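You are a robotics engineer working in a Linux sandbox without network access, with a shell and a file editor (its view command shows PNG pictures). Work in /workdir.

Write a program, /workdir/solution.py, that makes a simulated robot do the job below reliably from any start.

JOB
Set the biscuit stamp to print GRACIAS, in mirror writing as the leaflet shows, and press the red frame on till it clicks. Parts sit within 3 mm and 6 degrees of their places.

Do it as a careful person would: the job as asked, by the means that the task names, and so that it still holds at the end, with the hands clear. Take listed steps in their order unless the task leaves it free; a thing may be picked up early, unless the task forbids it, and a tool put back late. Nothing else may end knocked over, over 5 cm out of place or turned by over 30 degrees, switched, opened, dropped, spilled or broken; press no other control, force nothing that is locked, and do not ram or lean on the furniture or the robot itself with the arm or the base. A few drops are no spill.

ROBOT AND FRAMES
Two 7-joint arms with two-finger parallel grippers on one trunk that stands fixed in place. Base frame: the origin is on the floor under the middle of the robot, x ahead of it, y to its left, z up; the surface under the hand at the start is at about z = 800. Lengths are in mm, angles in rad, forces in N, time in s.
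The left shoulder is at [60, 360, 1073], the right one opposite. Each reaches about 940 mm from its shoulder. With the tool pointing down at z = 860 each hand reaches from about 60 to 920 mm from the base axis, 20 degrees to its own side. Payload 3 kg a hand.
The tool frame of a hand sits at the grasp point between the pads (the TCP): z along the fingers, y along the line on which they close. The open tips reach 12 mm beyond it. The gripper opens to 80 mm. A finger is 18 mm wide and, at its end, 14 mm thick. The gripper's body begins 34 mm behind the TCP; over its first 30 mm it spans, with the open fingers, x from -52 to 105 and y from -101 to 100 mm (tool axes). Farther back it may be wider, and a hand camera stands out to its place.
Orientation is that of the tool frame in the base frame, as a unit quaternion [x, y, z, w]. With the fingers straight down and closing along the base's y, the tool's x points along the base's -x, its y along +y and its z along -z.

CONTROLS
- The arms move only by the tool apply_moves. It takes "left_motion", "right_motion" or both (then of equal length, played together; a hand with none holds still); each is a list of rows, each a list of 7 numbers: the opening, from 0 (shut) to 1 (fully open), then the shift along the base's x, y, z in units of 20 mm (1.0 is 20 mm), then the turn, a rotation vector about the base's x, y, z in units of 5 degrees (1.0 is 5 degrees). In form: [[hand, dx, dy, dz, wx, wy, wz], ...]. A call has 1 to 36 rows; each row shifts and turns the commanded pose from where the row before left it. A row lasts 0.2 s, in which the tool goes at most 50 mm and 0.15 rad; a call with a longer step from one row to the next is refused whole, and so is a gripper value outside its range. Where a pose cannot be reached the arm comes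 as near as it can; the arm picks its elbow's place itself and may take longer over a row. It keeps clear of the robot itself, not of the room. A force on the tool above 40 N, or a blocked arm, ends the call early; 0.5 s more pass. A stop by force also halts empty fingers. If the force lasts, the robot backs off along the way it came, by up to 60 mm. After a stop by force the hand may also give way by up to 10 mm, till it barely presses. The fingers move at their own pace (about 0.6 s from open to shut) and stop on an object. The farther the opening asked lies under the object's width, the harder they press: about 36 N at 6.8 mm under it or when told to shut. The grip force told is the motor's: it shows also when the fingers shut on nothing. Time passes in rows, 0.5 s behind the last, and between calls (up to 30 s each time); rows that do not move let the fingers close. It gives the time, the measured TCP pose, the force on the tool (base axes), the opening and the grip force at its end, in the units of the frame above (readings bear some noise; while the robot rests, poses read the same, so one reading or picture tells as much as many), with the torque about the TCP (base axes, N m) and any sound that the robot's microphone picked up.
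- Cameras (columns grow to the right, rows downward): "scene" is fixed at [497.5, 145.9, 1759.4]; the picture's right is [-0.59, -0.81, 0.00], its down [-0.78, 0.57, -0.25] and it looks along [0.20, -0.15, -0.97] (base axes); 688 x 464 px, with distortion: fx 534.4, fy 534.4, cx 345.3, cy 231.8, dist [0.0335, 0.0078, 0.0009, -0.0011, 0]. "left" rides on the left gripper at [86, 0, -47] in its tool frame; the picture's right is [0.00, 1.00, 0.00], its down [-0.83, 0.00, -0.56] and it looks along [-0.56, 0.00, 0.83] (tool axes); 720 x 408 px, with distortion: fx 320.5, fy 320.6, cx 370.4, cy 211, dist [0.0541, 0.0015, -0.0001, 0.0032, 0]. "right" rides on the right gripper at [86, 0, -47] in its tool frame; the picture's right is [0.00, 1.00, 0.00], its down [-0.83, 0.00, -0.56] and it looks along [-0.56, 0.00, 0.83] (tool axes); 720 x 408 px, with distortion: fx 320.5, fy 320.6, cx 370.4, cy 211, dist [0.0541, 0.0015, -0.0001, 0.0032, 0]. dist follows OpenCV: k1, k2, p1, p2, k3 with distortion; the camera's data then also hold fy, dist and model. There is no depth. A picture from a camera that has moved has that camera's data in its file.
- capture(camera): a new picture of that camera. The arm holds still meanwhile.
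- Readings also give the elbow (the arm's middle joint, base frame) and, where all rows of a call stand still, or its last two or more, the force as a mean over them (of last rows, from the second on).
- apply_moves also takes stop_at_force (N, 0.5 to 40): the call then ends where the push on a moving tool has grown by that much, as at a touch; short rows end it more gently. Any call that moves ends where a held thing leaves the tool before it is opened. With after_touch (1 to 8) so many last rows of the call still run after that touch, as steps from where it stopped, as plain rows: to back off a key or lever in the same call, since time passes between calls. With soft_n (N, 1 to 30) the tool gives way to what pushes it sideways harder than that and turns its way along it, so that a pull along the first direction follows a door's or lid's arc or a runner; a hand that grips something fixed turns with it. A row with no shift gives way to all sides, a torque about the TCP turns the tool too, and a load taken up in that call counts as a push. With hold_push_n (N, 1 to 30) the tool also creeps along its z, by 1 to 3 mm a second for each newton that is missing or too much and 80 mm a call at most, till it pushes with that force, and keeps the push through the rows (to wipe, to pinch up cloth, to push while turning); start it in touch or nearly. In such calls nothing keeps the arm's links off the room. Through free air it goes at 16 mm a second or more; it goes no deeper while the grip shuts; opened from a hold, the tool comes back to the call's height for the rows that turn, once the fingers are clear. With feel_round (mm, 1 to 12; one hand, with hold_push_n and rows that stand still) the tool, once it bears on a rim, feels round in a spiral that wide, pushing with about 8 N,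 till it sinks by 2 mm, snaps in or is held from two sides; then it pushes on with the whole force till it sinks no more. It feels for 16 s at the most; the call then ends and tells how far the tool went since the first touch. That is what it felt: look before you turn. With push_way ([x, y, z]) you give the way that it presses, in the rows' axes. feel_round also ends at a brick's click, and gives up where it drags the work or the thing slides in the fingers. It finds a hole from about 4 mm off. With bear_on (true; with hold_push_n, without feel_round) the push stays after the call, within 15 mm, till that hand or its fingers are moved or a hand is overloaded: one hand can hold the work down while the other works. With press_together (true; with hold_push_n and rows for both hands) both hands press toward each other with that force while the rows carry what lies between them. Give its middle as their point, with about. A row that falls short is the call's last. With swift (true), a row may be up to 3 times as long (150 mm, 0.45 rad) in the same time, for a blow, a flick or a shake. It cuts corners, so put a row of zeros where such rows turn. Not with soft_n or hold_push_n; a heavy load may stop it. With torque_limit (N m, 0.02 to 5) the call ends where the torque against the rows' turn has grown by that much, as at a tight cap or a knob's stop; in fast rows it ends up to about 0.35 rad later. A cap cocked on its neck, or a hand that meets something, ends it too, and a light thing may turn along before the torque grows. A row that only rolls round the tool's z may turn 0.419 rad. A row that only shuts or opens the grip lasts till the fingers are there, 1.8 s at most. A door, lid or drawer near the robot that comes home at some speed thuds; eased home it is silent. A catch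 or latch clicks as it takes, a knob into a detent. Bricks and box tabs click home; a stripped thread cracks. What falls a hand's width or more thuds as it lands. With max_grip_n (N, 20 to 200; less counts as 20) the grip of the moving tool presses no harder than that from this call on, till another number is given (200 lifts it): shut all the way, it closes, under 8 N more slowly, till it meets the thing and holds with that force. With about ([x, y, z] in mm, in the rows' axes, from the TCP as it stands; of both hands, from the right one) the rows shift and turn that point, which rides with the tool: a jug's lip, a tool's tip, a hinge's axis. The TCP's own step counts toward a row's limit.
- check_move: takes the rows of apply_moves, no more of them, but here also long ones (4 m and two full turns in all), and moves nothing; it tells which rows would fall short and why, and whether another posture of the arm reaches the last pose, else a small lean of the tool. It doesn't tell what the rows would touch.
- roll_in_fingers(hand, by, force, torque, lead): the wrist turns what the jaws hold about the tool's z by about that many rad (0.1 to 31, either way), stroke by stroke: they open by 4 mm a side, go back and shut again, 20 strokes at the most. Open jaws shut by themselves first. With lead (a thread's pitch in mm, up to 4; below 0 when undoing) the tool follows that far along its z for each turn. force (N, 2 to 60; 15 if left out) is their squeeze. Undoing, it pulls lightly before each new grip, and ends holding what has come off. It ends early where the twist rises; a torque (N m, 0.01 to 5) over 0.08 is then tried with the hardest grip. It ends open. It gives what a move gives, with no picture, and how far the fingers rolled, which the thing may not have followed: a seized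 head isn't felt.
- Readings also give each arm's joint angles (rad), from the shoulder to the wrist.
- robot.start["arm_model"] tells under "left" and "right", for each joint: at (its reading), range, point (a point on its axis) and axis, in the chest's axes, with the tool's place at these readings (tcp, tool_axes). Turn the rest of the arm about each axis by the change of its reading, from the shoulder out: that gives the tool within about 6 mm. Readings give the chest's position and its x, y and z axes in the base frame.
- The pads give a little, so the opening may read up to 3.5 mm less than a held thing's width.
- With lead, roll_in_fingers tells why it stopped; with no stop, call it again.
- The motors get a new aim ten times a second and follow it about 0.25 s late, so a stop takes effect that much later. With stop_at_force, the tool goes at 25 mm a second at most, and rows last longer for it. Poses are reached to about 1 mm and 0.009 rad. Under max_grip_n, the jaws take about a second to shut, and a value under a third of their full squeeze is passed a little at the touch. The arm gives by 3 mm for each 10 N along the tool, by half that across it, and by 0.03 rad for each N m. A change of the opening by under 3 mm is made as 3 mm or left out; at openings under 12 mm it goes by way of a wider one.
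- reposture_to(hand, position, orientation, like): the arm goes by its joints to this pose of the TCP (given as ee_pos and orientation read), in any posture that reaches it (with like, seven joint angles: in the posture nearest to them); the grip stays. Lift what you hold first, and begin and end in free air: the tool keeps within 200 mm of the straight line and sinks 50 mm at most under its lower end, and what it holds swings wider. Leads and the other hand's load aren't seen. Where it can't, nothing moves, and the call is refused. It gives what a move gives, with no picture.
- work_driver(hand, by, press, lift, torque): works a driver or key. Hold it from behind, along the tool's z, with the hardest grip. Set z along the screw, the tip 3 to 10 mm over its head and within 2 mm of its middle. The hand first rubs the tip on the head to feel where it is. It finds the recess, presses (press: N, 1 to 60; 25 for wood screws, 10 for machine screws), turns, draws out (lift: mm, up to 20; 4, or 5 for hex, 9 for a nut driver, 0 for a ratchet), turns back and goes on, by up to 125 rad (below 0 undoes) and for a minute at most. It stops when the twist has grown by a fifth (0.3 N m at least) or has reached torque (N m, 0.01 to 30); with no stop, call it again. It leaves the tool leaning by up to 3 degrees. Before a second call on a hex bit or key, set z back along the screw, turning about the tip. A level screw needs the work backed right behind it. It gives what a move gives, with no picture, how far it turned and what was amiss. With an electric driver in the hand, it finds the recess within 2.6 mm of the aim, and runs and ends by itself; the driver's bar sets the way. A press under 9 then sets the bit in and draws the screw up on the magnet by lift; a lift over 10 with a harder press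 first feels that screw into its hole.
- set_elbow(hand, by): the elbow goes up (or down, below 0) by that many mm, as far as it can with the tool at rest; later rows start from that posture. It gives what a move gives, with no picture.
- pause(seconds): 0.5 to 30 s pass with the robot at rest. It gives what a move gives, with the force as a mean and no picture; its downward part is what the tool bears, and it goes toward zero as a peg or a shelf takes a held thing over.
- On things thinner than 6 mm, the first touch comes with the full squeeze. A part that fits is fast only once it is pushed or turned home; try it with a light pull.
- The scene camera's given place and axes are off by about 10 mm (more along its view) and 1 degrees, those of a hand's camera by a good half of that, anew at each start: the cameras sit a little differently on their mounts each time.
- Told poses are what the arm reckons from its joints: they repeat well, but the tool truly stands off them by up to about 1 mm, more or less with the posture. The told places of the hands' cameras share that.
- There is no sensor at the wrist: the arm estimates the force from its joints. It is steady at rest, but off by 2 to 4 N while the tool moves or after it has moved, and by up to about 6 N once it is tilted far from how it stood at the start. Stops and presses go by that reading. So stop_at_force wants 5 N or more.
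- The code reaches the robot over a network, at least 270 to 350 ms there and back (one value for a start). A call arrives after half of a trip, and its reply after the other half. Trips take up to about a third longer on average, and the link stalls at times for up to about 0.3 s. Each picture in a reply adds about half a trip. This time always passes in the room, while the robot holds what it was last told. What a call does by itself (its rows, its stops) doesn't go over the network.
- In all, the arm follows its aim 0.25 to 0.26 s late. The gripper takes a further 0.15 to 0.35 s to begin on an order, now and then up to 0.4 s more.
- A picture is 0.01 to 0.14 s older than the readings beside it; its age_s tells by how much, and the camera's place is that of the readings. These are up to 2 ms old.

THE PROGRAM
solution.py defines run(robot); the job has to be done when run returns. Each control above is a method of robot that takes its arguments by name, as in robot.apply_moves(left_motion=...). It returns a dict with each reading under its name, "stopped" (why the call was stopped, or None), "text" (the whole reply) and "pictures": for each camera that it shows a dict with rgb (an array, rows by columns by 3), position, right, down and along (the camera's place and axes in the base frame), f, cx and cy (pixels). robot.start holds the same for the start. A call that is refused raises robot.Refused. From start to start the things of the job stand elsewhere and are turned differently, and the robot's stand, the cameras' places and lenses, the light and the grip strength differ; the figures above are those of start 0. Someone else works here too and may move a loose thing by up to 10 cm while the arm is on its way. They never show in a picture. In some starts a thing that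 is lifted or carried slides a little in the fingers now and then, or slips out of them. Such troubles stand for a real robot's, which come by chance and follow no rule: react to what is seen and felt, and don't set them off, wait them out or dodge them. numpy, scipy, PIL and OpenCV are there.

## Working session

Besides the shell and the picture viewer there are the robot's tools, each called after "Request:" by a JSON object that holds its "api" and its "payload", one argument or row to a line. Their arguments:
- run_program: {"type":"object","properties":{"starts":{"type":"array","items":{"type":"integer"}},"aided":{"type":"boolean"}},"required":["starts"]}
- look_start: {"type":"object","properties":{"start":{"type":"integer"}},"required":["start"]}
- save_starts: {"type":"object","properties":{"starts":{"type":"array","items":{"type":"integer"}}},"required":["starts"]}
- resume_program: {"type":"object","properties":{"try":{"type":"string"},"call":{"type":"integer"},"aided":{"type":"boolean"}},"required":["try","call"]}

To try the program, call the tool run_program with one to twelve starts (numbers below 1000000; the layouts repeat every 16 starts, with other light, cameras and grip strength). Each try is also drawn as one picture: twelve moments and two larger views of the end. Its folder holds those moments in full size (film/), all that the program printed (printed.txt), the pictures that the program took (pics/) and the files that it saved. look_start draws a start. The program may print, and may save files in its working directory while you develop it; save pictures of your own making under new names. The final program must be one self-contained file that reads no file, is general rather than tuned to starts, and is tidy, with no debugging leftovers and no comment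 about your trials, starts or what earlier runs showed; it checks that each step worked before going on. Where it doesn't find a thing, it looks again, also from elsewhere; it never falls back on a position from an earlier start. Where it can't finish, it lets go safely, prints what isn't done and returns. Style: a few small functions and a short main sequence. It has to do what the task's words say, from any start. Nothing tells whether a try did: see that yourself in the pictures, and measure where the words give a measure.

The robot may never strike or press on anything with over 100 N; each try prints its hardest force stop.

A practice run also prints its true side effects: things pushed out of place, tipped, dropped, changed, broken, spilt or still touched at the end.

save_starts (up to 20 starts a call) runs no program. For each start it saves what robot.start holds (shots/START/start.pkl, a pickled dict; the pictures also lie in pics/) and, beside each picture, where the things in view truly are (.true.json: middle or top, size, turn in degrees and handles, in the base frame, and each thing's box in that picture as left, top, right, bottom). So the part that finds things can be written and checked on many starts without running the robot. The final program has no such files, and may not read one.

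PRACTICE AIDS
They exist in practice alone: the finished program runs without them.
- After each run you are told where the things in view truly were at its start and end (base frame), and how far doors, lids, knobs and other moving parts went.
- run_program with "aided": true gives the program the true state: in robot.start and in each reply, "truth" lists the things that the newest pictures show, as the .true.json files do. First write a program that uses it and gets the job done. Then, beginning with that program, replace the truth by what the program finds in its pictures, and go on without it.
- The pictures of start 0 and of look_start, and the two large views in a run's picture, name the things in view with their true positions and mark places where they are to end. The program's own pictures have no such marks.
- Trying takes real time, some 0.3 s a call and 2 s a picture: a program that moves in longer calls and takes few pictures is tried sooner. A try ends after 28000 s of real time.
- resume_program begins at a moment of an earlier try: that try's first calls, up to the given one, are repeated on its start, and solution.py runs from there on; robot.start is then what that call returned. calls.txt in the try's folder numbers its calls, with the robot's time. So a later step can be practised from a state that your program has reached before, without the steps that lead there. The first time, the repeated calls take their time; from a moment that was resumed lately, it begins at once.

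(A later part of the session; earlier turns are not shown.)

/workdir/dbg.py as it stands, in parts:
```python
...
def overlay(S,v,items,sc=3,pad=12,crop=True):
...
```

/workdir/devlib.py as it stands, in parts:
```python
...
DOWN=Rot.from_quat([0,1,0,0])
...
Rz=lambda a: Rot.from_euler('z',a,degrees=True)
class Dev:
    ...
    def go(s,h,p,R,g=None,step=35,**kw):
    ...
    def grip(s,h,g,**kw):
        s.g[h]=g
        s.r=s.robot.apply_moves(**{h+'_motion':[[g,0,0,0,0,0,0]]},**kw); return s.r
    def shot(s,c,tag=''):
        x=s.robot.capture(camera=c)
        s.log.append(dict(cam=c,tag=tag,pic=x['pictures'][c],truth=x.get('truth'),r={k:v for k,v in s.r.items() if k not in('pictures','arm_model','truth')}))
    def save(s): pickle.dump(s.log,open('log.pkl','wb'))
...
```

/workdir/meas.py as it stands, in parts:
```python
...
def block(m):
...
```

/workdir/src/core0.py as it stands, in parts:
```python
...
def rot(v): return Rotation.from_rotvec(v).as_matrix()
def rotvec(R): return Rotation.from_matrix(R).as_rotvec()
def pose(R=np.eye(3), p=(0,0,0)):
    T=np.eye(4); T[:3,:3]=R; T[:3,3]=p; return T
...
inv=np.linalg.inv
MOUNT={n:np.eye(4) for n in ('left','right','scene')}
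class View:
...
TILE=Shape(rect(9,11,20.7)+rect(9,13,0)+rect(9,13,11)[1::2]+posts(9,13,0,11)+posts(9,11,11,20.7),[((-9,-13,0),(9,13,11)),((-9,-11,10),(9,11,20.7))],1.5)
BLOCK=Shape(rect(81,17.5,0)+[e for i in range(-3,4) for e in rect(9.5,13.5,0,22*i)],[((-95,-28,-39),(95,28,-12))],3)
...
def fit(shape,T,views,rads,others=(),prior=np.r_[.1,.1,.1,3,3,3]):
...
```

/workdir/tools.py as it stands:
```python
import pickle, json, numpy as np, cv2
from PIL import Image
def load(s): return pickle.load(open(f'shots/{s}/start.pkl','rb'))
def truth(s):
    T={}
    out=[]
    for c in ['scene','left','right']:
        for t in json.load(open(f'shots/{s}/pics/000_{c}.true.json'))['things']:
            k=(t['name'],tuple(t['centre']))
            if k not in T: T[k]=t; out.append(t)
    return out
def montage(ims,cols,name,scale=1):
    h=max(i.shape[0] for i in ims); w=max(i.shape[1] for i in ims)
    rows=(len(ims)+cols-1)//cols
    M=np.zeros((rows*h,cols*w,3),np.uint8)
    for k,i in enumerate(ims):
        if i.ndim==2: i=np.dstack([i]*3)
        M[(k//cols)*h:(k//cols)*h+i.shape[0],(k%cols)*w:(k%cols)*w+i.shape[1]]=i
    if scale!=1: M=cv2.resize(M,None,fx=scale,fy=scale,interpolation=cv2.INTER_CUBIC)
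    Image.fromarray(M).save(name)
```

View /workdir/v/a.png

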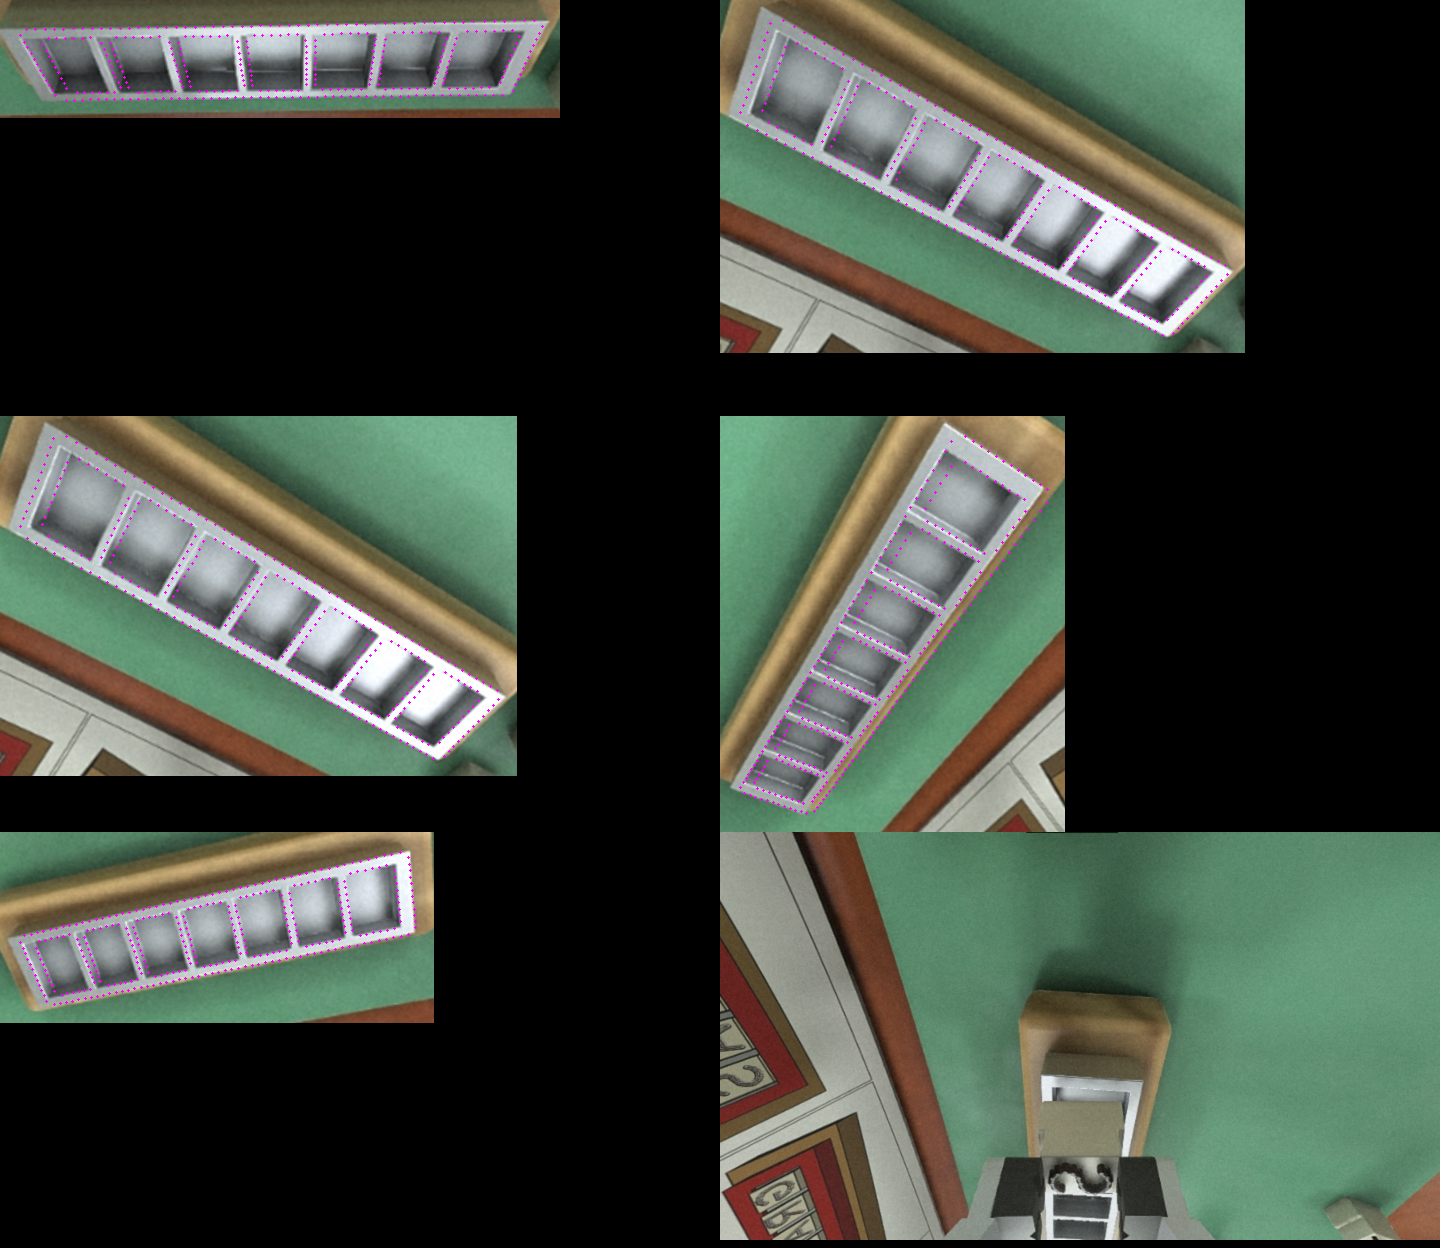

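```bash
cd /workdir
cat devlib.py src/core0.py > solution.py; cat >> solution.py <<'E'
def run(robot):
    D=Dev(robot); h='right'
    MOUNT['right']=pose(rot(np.radians([-.29,.63,.05])),[1.85,.83,5.37])
    D.go('left',[450,450,1150],DOWN)
    def look(tag=''):
        D.shot(h,tag); return View(h,D.log[-1]['pic'])
    tool=lambda: pose(D.pose(h)[1].as_matrix(),D.pose(h)[0])
    cmd=[None]
    def mv(T,step=30,settle=1,**kw):
        d=T[:3,3]-cmd[0][:3,3]; w=rotvec(T[:3,:3]@cmd[0][:3,:3].T)
        n=int(max(1,np.ceil(np.linalg.norm(d)/step),np.ceil(np.linalg.norm(w)/0.13)))
        D.r=robot.apply_moves(right_motion=[[D.g[h],*(d/n/20),*(np.degrees(w)/n/5)]]*n+[[D.g[h],0,0,0,0,0,0]]*settle,**kw)
        if D.r['stopped']:
            u=d/np.linalg.norm(d); cmd[0]=pose(T[:3,:3],cmd[0][:3,3]+u*(u@(tool()[:3,3]-cmd[0][:3,3])))
        else: cmd[0]=T
        ex=[l for l in D.r['text'].split('\n') if not l.startswith(('left_','right_','chest','clock','stopped')) and 'allow' not in l]
        if ex: print('  !!',ex)
    up=lambda T,z: pose(p=(0,0,z))@T
    B=pose(Rz(-89.27).as_matrix(),[767.7,-18.9,850.3])
    t=pose(Rz(-7).as_matrix(),[650,-125.7,811.5])
    G=pose(DOWN.as_matrix(),[0,0,11+1.5+12])
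    cmd[0]=tool(); D.g[h]=.5
    mv(up(t@G,45)); v=look('pre'); t,q=fit(TILE,t,[v],(5,3,2,1.5)); print('tile',t[:3,3].round(2),np.degrees(rotvec(t[:3,:3])).round(1),q)
    mv(up(t@G,15)); v2=look('pre'); t,q=fit(TILE,t,[v,v2],(3,2,1.5)); print('tile',t[:3,3].round(2),np.degrees(rotvec(t[:3,:3])).round(1),q)
    t[:3,:3]=rot([0,0,rotvec(t[:3,:3])[2]])
    mv(t@G,step=5); D.grip(h,0); print(D.r['right_width'],D.r['right_grip_force'],D.r['right_force']); v=look('shut')
    H=inv(tool())@t
    FING=np.array([((-9,11,-30),(9,26,12.2)),((-9,-26,-30),(9,-11,12.2))])
    def inhand(v):
        T,q=fit(TILE,tool()@H,[v],(4,3,2,1.5),[(tool(),FING)]); K=inv(tool())@T
        return K,np.r_[K[:3,3],np.degrees(rotvec(K[:3,:3]@DOWN.as_matrix())),q].round(2)
    print('expected',H[:3,3].round(2),inhand(v)[1])
    mv(up(t@G,80)); K,s=inhand(look('held')); print('inhand',s)
    H=pose(DOWN.as_matrix(),K[:3,3])
    slot=lambda x,y,z: B@pose(p=(66+x,y,z))
    mv(up(slot(0,0,0)@inv(H),50)); 
    np.set_printoptions(suppress=True)
    for k,(dx,dy) in enumerate([(0,0),(.6,0),(-.6,0),(1.2,0),(-1.2,0),(0,.6),(0,-.6),(0,1.2),(0,-1.2),(1.8,0),(-1.8,0),(0,0)]):
        mv(slot(dx,dy,12)@inv(H))
        if k%2==0:
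            v=look('hover'); ih=inhand(v)[1]; B,q=fit(BLOCK,B,[v],(3,2,1.5),[(tool(),FING),(tool()@H,TILE.boxes)])
            print('ih',ih,'B',B[:3,3].round(2),Rot.from_matrix(B[:3,:3]).as_euler('ZYX',degrees=True).round(2),round(q,2))
        mv(slot(dx,dy,2)@inv(H),step=5); a=(inv(slot(0,0,0))@tool()@H)[:3,3]
        mv(slot(dx,dy,-8)@inv(H),step=1.5,stop_at_force=8); b=(inv(slot(0,0,0))@tool()@H)[:3,3]
        print((dx,dy),'over',a.round(2),'end',b.round(2),D.r['right_force'],bool(D.r['stopped']))
        if D.r['stopped'] and k<4: look('in')
    mv(slot(0,0,2)@inv(H),step=5); mv(slot(0,0,-14)@inv(H),step=1.5,stop_at_force=6); print((inv(slot(0,0,0))@tool()@H)[:3,3],D.r['right_force'])
    D.grip(h,.4); mv(up(cmd[0],40)); look('end')
    D.save()
E
```

```text
(no output)
```

Request:
{"api": "run_program", "payload": {
  "starts": [0]
}}

```text
start 0: the program ran to its end; ended at 91 s after 62 calls; force stops 0; side effects: none; picture: runs/006_start0/film.png
truly, at the start (base frame, mm): stamp block middle [766.0, -18.0, 831.0], turned -89.0 degrees; letter g tile middle [681.0, -268.0, 812.0], turned -39.0 degrees; letter r tile middle [674.0, 102.0, 824.0], turned 56.0 degrees; letter a tile middle [700.0, -296.0, 812.0], turned -95.0 degrees; letter c tile middle [811.0, 113.0, 824.0], turned -89.0 degrees; letter i tile middle [792.0, -190.0, 824.0], turned -89.0 degrees; letter a tile middle [592.0, 28.0, 824.0], turned 69.0 degrees; letter s tile middle [648.0, -125.0, 824.0], turned -7.0 degrees; stamp frame middle [533.0, 171.0, 816.0], turned 37.0 degrees; letter u tile middle [678.0, 171.0, 824.0], turned -87.0 degrees; wooden biscuit press middle [615.0, 455.0, 843.0], turned 90.0 degrees; letter p tile middle [689.0, -209.0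, 824.0], turned 93.0 degrees; letter e tile middle [764.0, 117.0, 824.0], turned -91.0 degrees; dough ball middle [747.0, -305.0, 820.0]; dough ball middle [753.0, -382.0, 820.0]; white thread middle [664.0, -408.0, 801.0]
truly, at the end (base frame, mm): stamp block middle [766.0, -18.0, 831.0], turned -89.0 degrees; letter g tile middle [681.0, -268.0, 812.0], turned -39.0 degrees; letter r tile middle [674.0, 102.0, 824.0], turned 56.0 degrees; letter a tile middle [700.0, -296.0, 812.0], turned -95.0 degrees; letter c tile middle [811.0, 113.0, 824.0], turned -89.0 degrees; letter i tile middle [792.0, -190.0, 824.0], turned -89.0 degrees; letter a tile middle [592.0, 28.0, 824.0], turned 69.0 degrees; letter s tile middle [770.0, -79.0, 863.0], turned -89.0 degrees; stamp frame middle [533.0, 171.0, 816.0], turned 37.0 degrees; small green board middle [706.0, -19.0, 806.0], turned -89.0 degrees; letter p tile middle [689.0, -209.0, 824.0], turned 93.0 degrees; stamp leaflet middle [969.0, -3.0, 933.0], turned -91.0 degrees; letter e tile middle [764.0, 117.0, 824.0], turned -91.0 degrees; dough ball middle [747.0, -305.0, 820.0]; letter u tile middle [678.0, 171.0, 824.0], turned -87.0 degrees; dough block middle [926.0, -308.0, 811.0]
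tile [ 650.89 -125.26  811.55] [ 1.8 -1.2 -6.1] 0.896
tile [ 650.84 -125.54  811.63] [ 1.  -1.  -6.3] 0.8
21.3 35.9 [-0.7, 1.4, -0.8]
expected [ 0.05 -0.09 24.47] [-0.63 -0.77 24.82  0.85  0.49  0.36  0.85]
inhand [-1.1  -0.63 24.95  0.93  0.1   1.15  0.89]
ih [ 0.88 -1.23 24.78  3.13  0.89  3.44  0.57] B [767.63 -18.84 850.22] [-89.32  -0.16  -0.52] 0.91
(0, 0) over [-0.2   0.61  2.96] end [-0.57  1.68 -0.14] [1.7, 2.1, 0.4] True
(0.6, 0) over [-0.16  2.36  1.46] end [-0.16  2.48 -0.43] [1.0, 2.9, 1.4] True
ih [-0.48 -1.26 25.83  4.24  0.65  6.63  0.58] B [767.59 -19.11 850.09] [-89.32  -0.42   0.19] 0.92
(-0.6, 0) over [-1.78  1.45  1.79] end [-1.8   2.07 -0.72] [0.8, 2.2, 0.6] True
(1.2, 0) over [-0.18  1.96  1.97] end [-0.39  2.36 -0.33] [1.9, 3.2, 0.3] True
ih [ 0.54  0.08 25.08 -0.96  0.96 -2.05  0.57] B [767.82 -19.29 850.  ] [-89.3   -0.2   -0.76] 0.86
(-1.2, 0) over [-2.8   1.85  1.87] end [-3.04  2.76 -0.13] [-0.2, 2.4, -0.1] True
(0, 0.6) over [-1.37  2.88  1.47] end [-1.57  3.37  0.27] [0.1, 1.5, 0.1] True
ih [ 0.52  0.14 24.95 -1.29  0.78 -2.65  0.59] B [767.66 -19.35 849.95] [-89.28  -0.35  -2.01] 0.81
(0, -0.6) over [-1.46  1.34  1.18] end [-2.19  2.49  0.12] [1.9, 2.1, 1.2] True
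(0, 1.2) over [-1.66  3.64  2.07] end [-2.26  4.53 -0.01] [0.4, 1.7, 1.2] True
ih [ 1.39  0.84 24.23 -3.58  0.78 -4.54  0.52] B [767.67 -19.14 850.22] [-89.29  -0.31   0.09] 0.81
(0, -1.2) over [-1.81  0.65  1.88] end [-2.41  1.86 -0.72] [0.2, 1.1, 0.7] True
(1.8, 0) over [-0.39  2.24  1.47] end [-0.53  2.64 -0.54] [-0.3, 1.5, -0.4] True
ih [ 0.82 -0.33 24.84  0.34  1.12 -0.15  0.56] B [767.63 -18.98 850.15] [-89.25  -0.48   0.5 ] 0.88
(-1.8, 0) over [-3.23  2.33  1.85] end [-3.48  2.75 -0.55] [-0.8, 0.7, -0.2] True
(0, 0) over [-1.88  1.85  1.74] end [-2.19  2.13 -0.56] [0.6, 0.8, 1.4] True
[-1.99460143  1.93029889 -0.55703095] [0.8, 0.7, 3.0]
```

```bash
cd /workdir; head -12 runs/006_start0/printed.txt
```

```text
tile [ 650.89 -125.26  811.55] [ 1.8 -1.2 -6.1] 0.896
tile [ 650.84 -125.54  811.63] [ 1.  -1.  -6.3] 0.8
21.3 35.9 [-0.7, 1.4, -0.8]
expected [ 0.05 -0.09 24.47] [-0.63 -0.77 24.82  0.85  0.49  0.36  0.85]
inhand [-1.1  -0.63 24.95  0.93  0.1   1.15  0.89]
ih [ 0.88 -1.23 24.78  3.13  0.89  3.44  0.57] B [767.63 -18.84 850.22] [-89.32  -0.16  -0.52] 0.91
(0, 0) over [-0.2   0.61  2.96] end [-0.57  1.68 -0.14] [1.7, 2.1, 0.4] True
(0.6, 0) over [-0.16  2.36  1.46] end [-0.16  2.48 -0.43] [1.0, 2.9, 1.4] True
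ih [-0.48 -1.26 25.83  4.24  0.65  6.63  0.58] B [767.59 -19.11 850.09] [-89.32  -0.42   0.19] 0.92
(-0.6, 0) over [-1.78  1.45  1.79] end [-1.8   2.07 -0.72] [0.8, 2.2, 0.6] True
(1.2, 0) over [-0.18  1.96  1.97] end [-0.39  2.36 -0.33] [1.9, 3.2, 0.3] True
ih [ 0.54  0.08 25.08 -0.96  0.96 -2.05  0.57] B [767.82 -19.29 850.  ] [-89.3   -0.2   -0.76] 0.86
```

```bash
cd /workdir; cat devlib.py > solution.py; cat >> solution.py <<'E'
def run(robot):
    D=Dev(robot); h='right'
    np.set_printoptions(suppress=True,linewidth=200)
    cmd=D.pose(h)[0]; rng=np.random.default_rng(0)
    def path(pts,**kw):
        nonlocal cmd
        rows=[]
        for p in pts:
            p=np.array(p,float); rows.append([1,*((p-cmd)/20),0,0,0]); cmd=p
        D.r=robot.apply_moves(right_motion=rows,**kw)
        return D.pose(h)[0]-cmd
    def line(p,step=30):
        n=int(max(1,np.ceil(np.linalg.norm(np.array(p)-cmd)/step))); return [cmd+(np.array(p)-cmd)*(i+1)/n for i in range(n)]
    P=np.array([720,-80,900.])
    print(path(line(P)+[P]*2))
    print('ramp y')
    for i in range(8): print(path([P+[0,.3*(i+1),0]]).round(1),D.r['right_joint angles'])
    print('from the side')
    for i in range(6):
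        a=i*1.05; Q=P+rng.uniform(-1,1,3); print(path([Q+[4*np.cos(a),4*np.sin(a),8]]*2+[Q]*3).round(1),end=' ')
    print('\nslow from the side')
    for i in range(6):
        a=i*1.05; Q=P+rng.uniform(-1,1,3); o=np.array([4*np.cos(a),4*np.sin(a),8]); print(path([Q+o*k for k in (1,1,.7,.45,.25,.1,0,0)]).round(1),end=' ')
    print('\nspiral')
    for i in range(6):
        Q=P+rng.uniform(-1,1,3); print(path([Q+np.array([np.cos(k*1.57+i),np.sin(k*1.57+i),1])*3*(1-k/8) for k in range(9)]+[Q]).round(1),end=' ')
    print('\nvertical')
    for i in range(6):
        Q=P+rng.uniform(-1,1,3); print(path([Q+[0,0,8]]*2+[Q+[0,0,4]]+[Q]*2).round(1),end=' ')
    print('\nwait')
    for i in range(3):
        Q=P+rng.uniform(-3,3,3); print(path([Q]).round(1),path([Q]*3).round(1),path([Q]*6).round(1))
E
```

```text
(no output)
```

Request:
{"api": "run_program", "payload": {
  "starts": [0,2,3]
}}

```text
start 0: the program ran to its end; ended at 80 s after 42 calls; force stops 0; side effects: none; picture: runs/007_start0/film.png
truly, at the start (base frame, mm): stamp block middle [766.0, -18.0, 831.0], turned -89.0 degrees; letter g tile middle [681.0, -268.0, 812.0], turned -39.0 degrees; letter r tile middle [674.0, 102.0, 824.0], turned 56.0 degrees; letter a tile middle [700.0, -296.0, 812.0], turned -95.0 degrees; letter c tile middle [811.0, 113.0, 824.0], turned -89.0 degrees; letter i tile middle [792.0, -190.0, 824.0], turned -89.0 degrees; letter a tile middle [592.0, 28.0, 824.0], turned 69.0 degrees; letter s tile middle [648.0, -125.0, 824.0], turned -7.0 degrees; stamp frame middle [533.0, 171.0, 816.0], turned 37.0 degrees; letter u tile middle [678.0, 171.0, 824.0], turned -87.0 degrees; wooden biscuit press middle [615.0, 455.0, 843.0], turned 90.0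 degrees; letter p tile middle [689.0, -209.0, 824.0], turned 93.0 degrees; letter e tile middle [764.0, 117.0, 824.0], turned -91.0 degrees; dough ball middle [747.0, -305.0, 820.0]; dough ball middle [753.0, -382.0, 820.0]; white thread middle [664.0, -408.0, 801.0]
truly, at the end (base frame, mm): stamp block middle [766.0, -18.0, 831.0], turned -89.0 degrees; letter r tile middle [674.0, 102.0, 824.0], turned 56.0 degrees; letter c tile middle [811.0, 113.0, 824.0], turned -89.0 degrees; letter i tile middle [792.0, -190.0, 824.0], turned -89.0 degrees; letter a tile middle [592.0, 28.0, 824.0], turned 69.0 degrees; letter s tile middle [648.0, -125.0, 824.0], turned -7.0 degrees; stamp frame middle [533.0, 171.0, 816.0], turned 37.0 degrees; small green board middle [706.0, -19.0, 806.0], turned -89.0 degrees; letter p tile middle [689.0, -209.0, 824.0], turned 93.0 degrees; letter e tile middle [764.0, 117.0, 824.0], turned -91.0 degrees; dough ball middle [747.0, -305.0, 820.0]; stamp leaflet middle [969.0, -3.0, 933.0], turned -91.0 degrees; letter u tile middle [678.0, 171.0, 824.0], turned -87.0 degrees; wooden biscuit press middle [615.0, 455.0, 843.0], turned 90.0 degrees; dough ball middle [753.0, -382.0, 820.0]; dough block middle [926.0, -308.0, 811.0]
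[ 0.1 -0.4 -0.1]
ramp y
[-0.1 -0.7 -0.3] [0.304, 0.709, 0.122, 1.48, -0.098, 0.96, 0.454]
[ 0.  -1.  -0.3] [0.304, 0.709, 0.122, 1.48, -0.098, 0.96, 0.454]
[-0.3  0.5  0.1] [0.307, 0.709, 0.124, 1.478, -0.098, 0.962, 0.456]
[-0.3  0.1  0. ] [0.305, 0.709, 0.124, 1.478, -0.098, 0.962, 0.456]
[-0.3 -0.2  0.1] [0.305, 0.709, 0.124, 1.478, -0.098, 0.962, 0.456]
[-0.3 -0.5  0.1] [0.305, 0.709, 0.124, 1.478, -0.098, 0.962, 0.456]
[-0.3 -0.8  0.1] [0.305, 0.709, 0.124, 1.478, -0.098, 0.962, 0.456]
[-0.8 -0.3  0.1] [0.307, 0.709, 0.124, 1.477, -0.098, 0.962, 0.457]
from the side
[-0.7 -0.6  0.6] [-0.  -0.1 -0.2] [-0.5 -0.3 -0.1] [-0.3 -0.9 -0.3] [ 0.1 -0.4 -0.1] [-0.7 -0.4 -0.3] 
slow from the side
[-0.3 -0.8  0.6] [-0.1 -1.   0.3] [-0.2 -0.6  0. ] [-0.7 -0.5 -0. ] [-0.2 -0.4  0.7] [-0.  -1.1  0.1] 
spiral
[-1.  -0.9 -0.2] [-0.4 -0.8 -0. ] [-0.2 -0.4 -0.3] [-0.2 -0.3 -0.8] [-0.7 -0.1 -0.7] [-0.6 -0.4 -1.4] 
vertical
[-0.7 -0.6 -1.5] [-1.   0.1 -1.1] [-0.5 -0.3 -1.3] [-0.9 -0.3 -0.8] [-0.7 -0.1 -1.6] [-1.1  0.1 -1.1] 
wait
[-1.1 -0.  -1.2] [-1.1 -0.2 -1.2] [-1.1 -0.2 -1.2]
[-1.1 -0.1 -1.4] [-1.  -0.  -1.3] [-1.  -0.  -1.3]
[-0.7 -0.5 -1. ] [-0.7 -0.6 -1.4] [-0.7 -0.6 -1.4]

start 2: the program ran to its end; ended at 78 s after 42 calls; force stops 0; side effects: none; picture: runs/007_start2/film.png
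truly, at the start (base frame, mm): stamp block middle [770.0, -120.0, 831.0], turned -90.0 degrees; letter g tile middle [659.0, -208.0, 824.0], turned 142.0 degrees; letter r tile middle [659.0, 35.0, 824.0], turned -84.0 degrees; letter a tile middle [811.0, -364.0, 812.0], turned -154.0 degrees; letter c tile middle [825.0, -75.0, 824.0], turned -23.0 degrees; letter i tile middle [842.0, -255.0, 824.0], turned 23.0 degrees; letter a tile middle [575.0, 77.0, 824.0], turned 14.0 degrees; letter s tile middle [623.0, -327.0, 824.0], turned -22.0 degrees; stamp frame middle [538.0, -39.0, 818.0], turned 55.0 degrees; letter p tile middle [690.0, -310.0, 824.0], turned 92.0 degrees; small green board middle [710.0, -120.0, 806.0], turned -90.0 degrees; wooden biscuit press middle [615.0, 355.0, 843.0], turned 90.0 degrees; letter u tile middle [685.0, 70.0, 824.0], turned -87.0 degrees; dough ball middle [747.0, -405.0, 820.0]; letter e tile middle [770.0, 15.0, 824.0], turned -91.0 degrees; white thread middle [664.0, -508.0, 801.0]
truly, at the end (base frame, mm): stamp block middle [770.0, -120.0, 831.0], turned -90.0 degrees; letter g tile middle [659.0, -208.0, 824.0], turned 142.0 degrees; letter r tile middle [659.0, 35.0, 824.0], turned -84.0 degrees; letter a tile middle [811.0, -364.0, 812.0], turned -154.0 degrees; letter c tile middle [825.0, -75.0, 824.0], turned -23.0 degrees; letter i tile middle [842.0, -255.0, 824.0], turned 23.0 degrees; letter a tile middle [575.0, 77.0, 824.0], turned 14.0 degrees; letter s tile middle [623.0, -327.0, 824.0], turned -22.0 degrees; stamp frame middle [538.0, -39.0, 818.0], turned 55.0 degrees; small green board middle [710.0, -120.0, 806.0], turned -90.0 degrees; letter e tile middle [770.0, 15.0, 824.0], turned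 -91.0 degrees; letter u tile middle [685.0, 70.0, 824.0], turned -87.0 degrees; letter p tile middle [690.0, -310.0, 824.0], turned 92.0 degrees; stamp leaflet middle [975.0, -110.0, 933.0], turned -90.0 degrees; dough ball middle [747.0, -405.0, 820.0]; wooden biscuit press middle [615.0, 355.0, 843.0], turned 90.0 degrees
[ 0.4 -0.6 -0.3]
ramp y
[ 0.3 -1.  -0.1] [0.29, 0.709, 0.14, 1.482, -0.11, 0.956, 0.461]
[ 0.3 -1.3 -0.1] [0.29, 0.709, 0.14, 1.482, -0.11, 0.956, 0.461]
[ 0.1 -0.1 -0.2] [0.293, 0.709, 0.14, 1.48, -0.11, 0.956, 0.463]
[ 0.1 -0.4 -0.2] [0.291, 0.709, 0.14, 1.48, -0.11, 0.956, 0.463]
[ 0.1 -0.7 -0.2] [0.291, 0.709, 0.14, 1.48, -0.11, 0.956, 0.463]
[ 0.1 -1.  -0.2] [0.291, 0.709, 0.14, 1.48, -0.11, 0.956, 0.463]
[ 0.7 -0.7 -0.7] [0.293, 0.712, 0.14, 1.475, -0.11, 0.96, 0.463]
[ 0.1 -0.5 -0.2] [0.295, 0.71, 0.14, 1.478, -0.11, 0.958, 0.464]
from the side
[ 0.4 -0.5 -0.4] [ 0.1 -0.5 -0.5] [-0.2 -1.  -0.3] [ 0.5 -0.8 -0.7] [ 0.3 -1.2 -0.2] [ 0.1 -0.8 -0.3] 
slow from the side
[ 0.5 -0.6 -0.3] [ 0.2 -0.5  0.2] [ 0.5 -0.6 -0.4] [ 0.5 -1.2 -0.8] [ 0.7 -0.9  0. ] [ 0.2 -1.3 -0. ] 
spiral
[ 0.1 -1.4 -0.4] [ 0.1 -0.8 -0.9] [ 0.2 -1.1 -0.7] [-0.1 -0.6 -0.8] [ 0.1 -0.3 -1.1] [-0.5 -0.2 -1.2] 
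vertical
[-0.3 -0.7 -1.7] [-0.2 -0.7 -1.3] [-0.6 -0.2 -2. ] [-0.2 -0.8 -1.5] [ 0.1 -0.8 -1.7] [-0.4 -1.3 -1.9] 
wait
[-0.3 -0.8 -1.8] [-0.3 -0.8 -1.5] [-0.3 -0.7 -1.5]
[-0.5 -0.7 -1.6] [-0.5 -0.7 -1.4] [-0.5 -0.7 -1.4]
[-0.8 -0.5 -1.4] [-0.9 -0.4 -1.2] [-0.9 -0.4 -1.3]

start 3: the program ran to its end; ended at 78 s after 42 calls; force stops 0; side effects: none; picture: runs/007_start3/film.png
truly, at the start (base frame, mm): stamp block middle [720.0, -70.0, 831.0], turned -90.0 degrees; letter g tile middle [597.0, -128.0, 824.0], turned -117.0 degrees; letter r tile middle [823.0, 33.0, 809.0], turned -25.0 degrees; letter a tile middle [689.0, -233.0, 824.0], turned 71.0 degrees; letter c tile middle [532.0, 110.0, 824.0], turned -32.0 degrees; letter i tile middle [579.0, -320.0, 812.0], turned 88.0 degrees; letter a tile middle [733.0, 133.0, 824.0], turned 103.0 degrees; letter s tile middle [748.0, -281.0, 824.0], turned -73.0 degrees; stamp frame middle [499.0, -145.0, 816.0], turned 88.0 degrees; letter p tile middle [640.0, -260.0, 824.0], turned 92.0 degrees; dough ball middle [697.0, -355.0, 820.0]; wooden biscuit press middle [565.0, 405.0, 843.0], turned 90.0 degrees; dough ball middle [703.0, -433.0, 820.0]; letter u tile middle [635.0, 120.0, 824.0], turned -87.0 degrees; white thread middle [614.0, -458.0, 801.0]; small green board middle [660.0, -70.0, 806.0], turned -90.0 degrees
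truly, at the end (base frame, mm): stamp block middle [720.0, -70.0, 831.0], turned -90.0 degrees; letter g tile middle [597.0, -128.0, 824.0], turned -117.0 degrees; letter r tile middle [823.0, 33.0, 809.0], turned -25.0 degrees; letter a tile middle [689.0, -233.0, 824.0], turned 71.0 degrees; letter c tile middle [532.0, 110.0, 824.0], turned -32.0 degrees; letter a tile middle [733.0, 133.0, 824.0], turned 103.0 degrees; letter s tile middle [748.0, -281.0, 824.0], turned -73.0 degrees; stamp frame middle [499.0, -145.0, 816.0], turned 88.0 degrees; small green board middle [660.0, -70.0, 806.0], turned -90.0 degrees; letter e tile middle [720.0, 65.0, 824.0], turned -91.0 degrees; stamp leaflet middle [937.0, -54.0, 933.0], turned -90.0 degrees; letter u tile middle [635.0, 120.0, 824.0], turned -87.0 degrees; wooden biscuit press middle [565.0, 405.0, 843.0], turned 90.0 degrees; dough block middle [876.0, -359.0, 811.0]; dough block middle [971.0, -342.0, 811.0]; dough ball middle [772.0, -443.0, 817.0]
[-0.3 -0.1 -0.6]
ramp y
[-0.2  0.6 -0.6] [0.311, 0.709, 0.117, 1.478, -0.094, 0.96, 0.452]
[ 0.  -0.1 -0.3] [0.309, 0.709, 0.117, 1.478, -0.094, 0.96, 0.452]
[ 0.2  0.6 -0.3] [0.311, 0.71, 0.117, 1.475, -0.094, 0.962, 0.454]
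[ 0.3  0.2 -0.2] [0.311, 0.71, 0.117, 1.475, -0.094, 0.962, 0.454]
[ 0.3 -0.1 -0.2] [0.311, 0.71, 0.117, 1.475, -0.094, 0.962, 0.454]
[ 0.   0.3 -0.4] [0.312, 0.71, 0.117, 1.475, -0.094, 0.962, 0.454]
[ 0.1 -0.3 -0.4] [0.311, 0.71, 0.117, 1.475, -0.094, 0.962, 0.454]
[ 0.3  0.5 -0.6] [0.312, 0.714, 0.117, 1.471, -0.094, 0.963, 0.456]
from the side
[-0.4  0.6 -0.1] [-0.1  0.7 -0.2] [-0.2  1.  -0.1] [-0.3  0.5 -0. ] [-0.   0.1 -0.2] [-0.3 -0.1 -0.4] 
slow from the side
[ 0.   0.6 -0.3] [ 0.5 -0.1  0. ] [ 0.7  0.2 -0.4] [-0.1  0.1 -0.1] [-0.4  0.2 -0.5] [ 0.6 -0.4 -0.2] 
spiral
[-0.3 -0.2  0.1] [-0.2  0.2 -0.5] [ 0.2  0.1 -1.1] [ 0.3  0.5 -0.7] [-0.2  0.4 -1.6] [-1.   0.2 -1.1] 
vertical
[-0.3  0.5 -1.4] [-0.5  0.1 -1.3] [-0.8  0.8 -1.6] [-0.3  0.3 -1.5] [-0.7  0.2 -1.4] [-0.8  0.  -1.1] 
wait
[-0.7  1.  -1.2] [-0.6  0.2 -1.2] [-0.6  0.2 -1.2]
[-0.2 -0.  -1.2] [-0.3  0.1 -1.2] [-0.3  0.1 -1.2]
[-0.7 -0.4 -1.8] [-0.7 -0.1 -1.6] [-0.7 -0.1 -1.6]
```

```bash
cd /workdir; ls runs
```

```text
002_start0
003_start0
004_start0
005_start0
006_start0
007_start0
007_start2
007_start3
```

```bash
cd /workdir
cat devlib.py src/core0.py > solution.py; cat >> solution.py <<'E'
def run(robot):
    D=Dev(robot); h='right'
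    MOUNT['right']=pose(rot(np.radians([-.29,.63,.05])),[1.85,.83,5.37])
    D.go('left',[450,450,1150],DOWN)
    def look(tag=''):
        D.shot(h,tag); return View(h,D.log[-1]['pic'])
    tool=lambda: pose(D.pose(h)[1].as_matrix(),D.pose(h)[0])
    cmd=[None]
    def mv(T,step=30,settle=1,**kw):
        d=T[:3,3]-cmd[0][:3,3]; w=rotvec(T[:3,:3]@cmd[0][:3,:3].T)
        n=int(max(1,np.ceil(np.linalg.norm(d)/step),np.ceil(np.linalg.norm(w)/0.13)))
        tot=np.round(np.outer(np.arange(n+1)/n,np.r_[d/20,np.degrees(w)/5]),2)
        D.r=robot.apply_moves(right_motion=[[D.g[h],*r] for r in np.round(np.diff(tot,axis=0),2).tolist()]+[[D.g[h],0,0,0,0,0,0]]*settle,**kw)
        T=pose(rot(np.radians(tot[-1,3:]*5))@cmd[0][:3,:3],cmd[0][:3,3]+tot[-1,:3]*20)
        if D.r['stopped'] and n>1:
            u=d/np.linalg.norm(d); cmd[0]=pose(T[:3,:3],cmd[0][:3,3]+u*(u@(tool()[:3,3]-cmd[0][:3,3])))
        else: cmd[0]=T
        ex=[l for l in D.r['text'].split('\n') if not l.startswith(('left_','right_','chest','clock','stopped in')) and 'allow' not in l]
        if ex: print('  !!',ex)
    up=lambda T,z: pose(p=(0,0,z))@T
    B=pose(Rz(-89.27).as_matrix(),[767.7,-18.9,850.3])
    t=pose(Rz(-7).as_matrix(),[650,-125.7,811.5])
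    G=pose(DOWN.as_matrix(),[0,0,11+1.5+12])
    cmd[0]=tool(); D.g[h]=.5
    mv(up(t@G,25)); print('err',(tool()-cmd[0])[:3,3].round(1))
    mv(t@G,step=5); D.grip(h,0); v=look('shut')
    H=inv(tool())@t
    FING=np.array([((-9,11,-30),(9,26,12.2)),((-9,-26,-30),(9,-11,12.2))])
    def inhand(v):
        T,q=fit(TILE,tool()@H,[v],(4,3,2,1.5),[(tool(),FING)]); K=inv(tool())@T
        return K,np.r_[K[:3,3],np.degrees(rotvec(K[:3,:3]@DOWN.as_matrix())),q].round(2)
    print('expected',H[:3,3].round(2),inhand(v)[1])
    mv(up(t@G,80)); K,s=inhand(look('held')); print('inhand',s)
    H=pose(DOWN.as_matrix(),[-.6,-.65,24.8])
    slot=lambda x,y,z: B@pose(p=(66+x,y,z))
    mv(up(slot(0,0,0)@inv(H),50)); 
    np.set_printoptions(suppress=True)
    def rel():
        T=inv(slot(0,0,0))@tool()@H; return np.r_[T[:3,3],np.degrees(rotvec(T[:3,:3]))].round(1)
    for k,(dx,dy) in enumerate([(0,0),(.6,0),(-.6,0),(1.2,0),(-1.2,0),(0,.6),(0,-.6),(0,1.2),(0,-1.2),(1.8,0),(-1.8,0),(0,0)]):
        mv(slot(dx,dy,6)@inv(H))
        mv(slot(dx,dy,2)@inv(H),step=5); a=rel()
        mv(slot(dx,dy,-6)@inv(H),step=1.5,stop_at_force=8); b=rel()
        print((dx,dy),'over',a,'end',b,D.r['right_force'],bool(D.r['stopped']))
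        if k in (0,11): look('in')
        mv(up(cmd[0],6-b[2]))
    for dx,dy in [(1.5,1.5),(-2,1),(0,-2)]:
        mv(slot(dx,dy,6)@inv(H)); mv(slot(dx,dy,1)@inv(H)); c=D.r['clock']
        D.r=robot.apply_moves(right_motion=[[0,0,0,0,0,0,0]]*3,hold_push_n=8,feel_round=3)
        print((dx,dy),rel(),D.r['clock']-c,[l for l in D.r['text'].split('\n') if not l.startswith(('left_','right_','chest','clock'))],D.r['right_force'])
        cmd[0]=pose(cmd[0][:3,:3],tool()[:3,3]); look('feel'); mv(up(cmd[0],6-rel()[2])); print(rel())
    mv(slot(0,0,2)@inv(H),step=5); mv(slot(0,0,-14)@inv(H),step=1.5,stop_at_force=6); print(rel(),D.r['right_force'])
    D.grip(h,.4); mv(up(cmd[0],40)); look('end')
    D.save()
E
```

```text
(no output)
```

Request:
{"api": "run_program", "payload": {
  "starts": [0]
}}

```text
start 0: the program ran to its end; ended at 151 s after 78 calls; force stops 0; side effects: none; picture: runs/008_start0/film.png
truly, at the start (base frame, mm): stamp block middle [766.0, -18.0, 831.0], turned -89.0 degrees; letter g tile middle [681.0, -268.0, 812.0], turned -39.0 degrees; letter r tile middle [674.0, 102.0, 824.0], turned 56.0 degrees; letter a tile middle [700.0, -296.0, 812.0], turned -95.0 degrees; letter c tile middle [811.0, 113.0, 824.0], turned -89.0 degrees; letter i tile middle [792.0, -190.0, 824.0], turned -89.0 degrees; letter a tile middle [592.0, 28.0, 824.0], turned 69.0 degrees; letter s tile middle [648.0, -125.0, 824.0], turned -7.0 degrees; stamp frame middle [533.0, 171.0, 816.0], turned 37.0 degrees; letter u tile middle [678.0, 171.0, 824.0], turned -87.0 degrees; wooden biscuit press middle [615.0, 455.0, 843.0], turned 90.0 degrees; letter p tile middle [689.0, -209.0, 824.0], turned 93.0 degrees; letter e tile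 middle [764.0, 117.0, 824.0], turned -91.0 degrees; dough ball middle [747.0, -305.0, 820.0]; dough ball middle [753.0, -382.0, 820.0]; white thread middle [664.0, -408.0, 801.0]
truly, at the end (base frame, mm): stamp block middle [763.0, -19.0, 831.0], turned -91.0 degrees; letter g tile middle [681.0, -268.0, 812.0], turned -39.0 degrees; letter r tile middle [674.0, 102.0, 824.0], turned 56.0 degrees; letter a tile middle [700.0, -296.0, 812.0], turned -95.0 degrees; letter c tile middle [811.0, 113.0, 824.0], turned -89.0 degrees; letter i tile middle [792.0, -190.0, 824.0], turned -89.0 degrees; letter a tile middle [592.0, 28.0, 824.0], turned 69.0 degrees; letter s tile middle [768.0, -82.0, 863.0], turned -89.0 degrees; stamp frame middle [533.0, 171.0, 816.0], turned 37.0 degrees; small green board middle [706.0, -19.0, 806.0], turned -89.0 degrees; letter p tile middle [689.0, -209.0, 824.0], turned 93.0 degrees; stamp leaflet middle [969.0, -3.0, 933.0], turned -91.0 degrees; letter e tile middle [764.0, 117.0, 824.0], turned -91.0 degrees; dough ball middle [747.0, -305.0, 820.0]; letter u tile middle [678.0, 171.0, 824.0], turned -87.0 degrees; dough block middle [926.0, -308.0, 811.0]
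err [-0.2 -0.3 -0.3]
expected [ 0.11  0.14 25.  ] [-0.89 -0.45 24.9  -0.41 -0.42  0.32  0.89]
inhand [-1.47 -0.49 25.19 -0.4  -0.38  0.57  0.88]
(0, 0) over [-0.1  0.4  1.6  0.1  0.1  0.4] end [-0.3  0.8  0.1  0.1  0.1  0.2] [-0.1, 2.1, -0.4] True
(0.6, 0) over [-0.2  1.   1.5  0.1  0.1  0.4] end [-0.2  1.3  0.2  0.1  0.1  0.2] [0.5, 2.3, 2.0] True
(-0.6, 0) over [-1.2  0.6  1.4  0.1  0.1  0.4] end [-1.   1.3  0.4  0.3  0.2  0.4] [0.2, 2.8, 1.5] True
(1.2, 0) over [0.3 1.7 1.6 0.3 0.2 0.4] end [0.1 2.  0.3 0.6 0.2 0.4] [0.7, 3.2, 0.2] True
(-1.2, 0) over [-2.2  2.2  1.6  0.6  0.4  0.4] end [-2.2  2.7  0.1  0.5  0.3  0.4] [1.5, 1.6, 0.7] True
(0, 0.6) over [-1.1  2.8  1.9  0.7  0.3  0.4] end [-1.1  3.7  0.2  0.7  0.3  0.4] [0.4, 1.9, 0.3] True
(0, -0.6) over [-1.   2.1  1.9  0.6  0.4  0.4] end [-0.9  2.5  0.3  0.7  0.3  0.4] [1.4, 2.9, 0.6] True
(0, 1.2) over [-1.4  3.9  1.6  0.7  0.3  0.4] end [-1.6  4.6  0.3  0.7  0.3  0.4] [1.1, 2.0, -0.1] True
(0, -1.2) over [-1.5  1.8  1.8  0.6  0.4  0.4] end [-1.5  2.3  0.3  0.7  0.5  0.4] [1.7, 2.1, -0.7] True
(1.8, 0) over [0.3 3.3 1.3 0.7 0.5 0.4] end [ 0.5  3.6 -0.   0.7  0.5  0.4] [1.4, 1.2, 1.7] True
(-1.8, 0) over [-2.8  3.5  1.8  0.7  0.5  0.4] end [-2.9  3.9 -0.   0.7  0.5  0.4] [1.6, 0.0, 1.0] True
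(0, 0) over [-1.6  4.   2.   0.7  0.5  0.4] end [-1.3  4.5  0.3  0.7  0.5  0.4] [1.6, 1.2, -0.5] True
(1.5, 1.5) [ 2.2  6.4  0.5  1.1  0.8 -0.1] 17.400000000000006 ["right joints allow a turn about the tool's z of: [0.349, -5.934]", 'the right tool went since the first touch: [-0.4, -3.1, 0.0]'] [2.8, 1.8, 8.0]
[2.5 4.3 0.4 1.  0.8 0.4]
(-2, 1) [-1.1 -4.2 -8.3  1.2  0.2  0.4] 6.699999999999989 ["right joints allow a turn about the tool's z of: [0.349, -5.934]", 'the right tool went since the first touch: [-4.6, -1.3, -8.4]', 'stopped in row 3 (right hand): it sank and bears again, or is held from two sides; the commanded pose is now the measured one'] [0.5, 1.6, 0.3]
[-0.8 -4.1  5.3  1.2  0.2  0.4]
(0, -2) [ 2.7 -0.1 -0.2  1.7  0.6 -0.1] 17.5 ["right joints allow a turn about the tool's z of: [0.349, -5.934]", 'the right tool went since the first touch: [0.6, -3.4, 0.1]'] [0.4, 3.0, 11.7]
[ 3.1 -2.1 -0.   1.3  0.2  0.4]
[ 1.1  0.  -0.   1.4  0.1  0.4] [-0.3, 1.9, 3.4]
```

```bash
cd /workdir; head -8 runs/008_start0/printed.txt
```

```text
err [-0.2 -0.3 -0.3]
expected [ 0.11  0.14 25.  ] [-0.89 -0.45 24.9  -0.41 -0.42  0.32  0.89]
inhand [-1.47 -0.49 25.19 -0.4  -0.38  0.57  0.88]
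(0, 0) over [-0.1  0.4  1.6  0.1  0.1  0.4] end [-0.3  0.8  0.1  0.1  0.1  0.2] [-0.1, 2.1, -0.4] True
(0.6, 0) over [-0.2  1.   1.5  0.1  0.1  0.4] end [-0.2  1.3  0.2  0.1  0.1  0.2] [0.5, 2.3, 2.0] True
(-0.6, 0) over [-1.2  0.6  1.4  0.1  0.1  0.4] end [-1.   1.3  0.4  0.3  0.2  0.4] [0.2, 2.8, 1.5] True
(1.2, 0) over [0.3 1.7 1.6 0.3 0.2 0.4] end [0.1 2.  0.3 0.6 0.2 0.4] [0.7, 3.2, 0.2] True
(-1.2, 0) over [-2.2  2.2  1.6  0.6  0.4  0.4] end [-2.2  2.7  0.1  0.5  0.3  0.4] [1.5, 1.6, 0.7] True
```

```bash
cd /workdir
cat > t1.py <<'E'
import sys; sys.path.insert(0,'src')
import core0 as S
from core0 import *
from tools import *; from dbg import *
np.set_printoptions(suppress=True)
L=pickle.load(open('runs/008_start0/log.pkl','rb'))
S.MOUNT['right']=pose(rot(np.radians([-.29,.63,.05])),[1.85,.83,5.37])
FING=np.array([((-9,11,-30),(9,26,12.2)),((-9,-26,-30),(9,-11,12.2))])
ims=[]
for l in L[:3]:
    v=View('right',l['pic']); tool=pose(Rotation.from_quat(l['r']['right_orientation']).as_matrix(),l['r']['right_ee_pos'])
    H=pose(rot([0,np.pi,0]),[-.6,-.65,24.8])
    T,q=fit(TILE,tool@H,[v],(3,2,1.5),[(tool,FING)]); print(l['tag'],(inv(tool)@T)[:3,3].round(2),q)
    it=[(TILE,T)]
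    if l['tag']=='in':
        B,q=fit(BLOCK,pose(rot([0,0,np.radians(-89.27)]),[767.7,-18.9,850.3]),[v],(3,2,2,1.5),[(tool,FING),(T,TILE.boxes)]); print(B[:3,3].round(2),q,(inv(B)@T)[:3,3].round(2),np.degrees(rotvec((inv(B)@T)[:3,:3])).round(1)); it.append((BLOCK,B))
    ims.append(overlay(S,v,it,4,crop=False)[4*230:,4*290:4*430])
montage(ims,3,'v/a.png')
E
python3 t1.py
```

```text
shut [-0.97 -0.48 24.99] 0.8536585365853658
held [-1.52 -0.53 25.25] 0.8641975308641975
in [-0.64 -0.86 25.35] 0.6091954022988506
[767.54 -18.9  850.22] 0.9415204678362573 [65.73  0.78 -0.57] [-1.7  2.4 -3. ]
```

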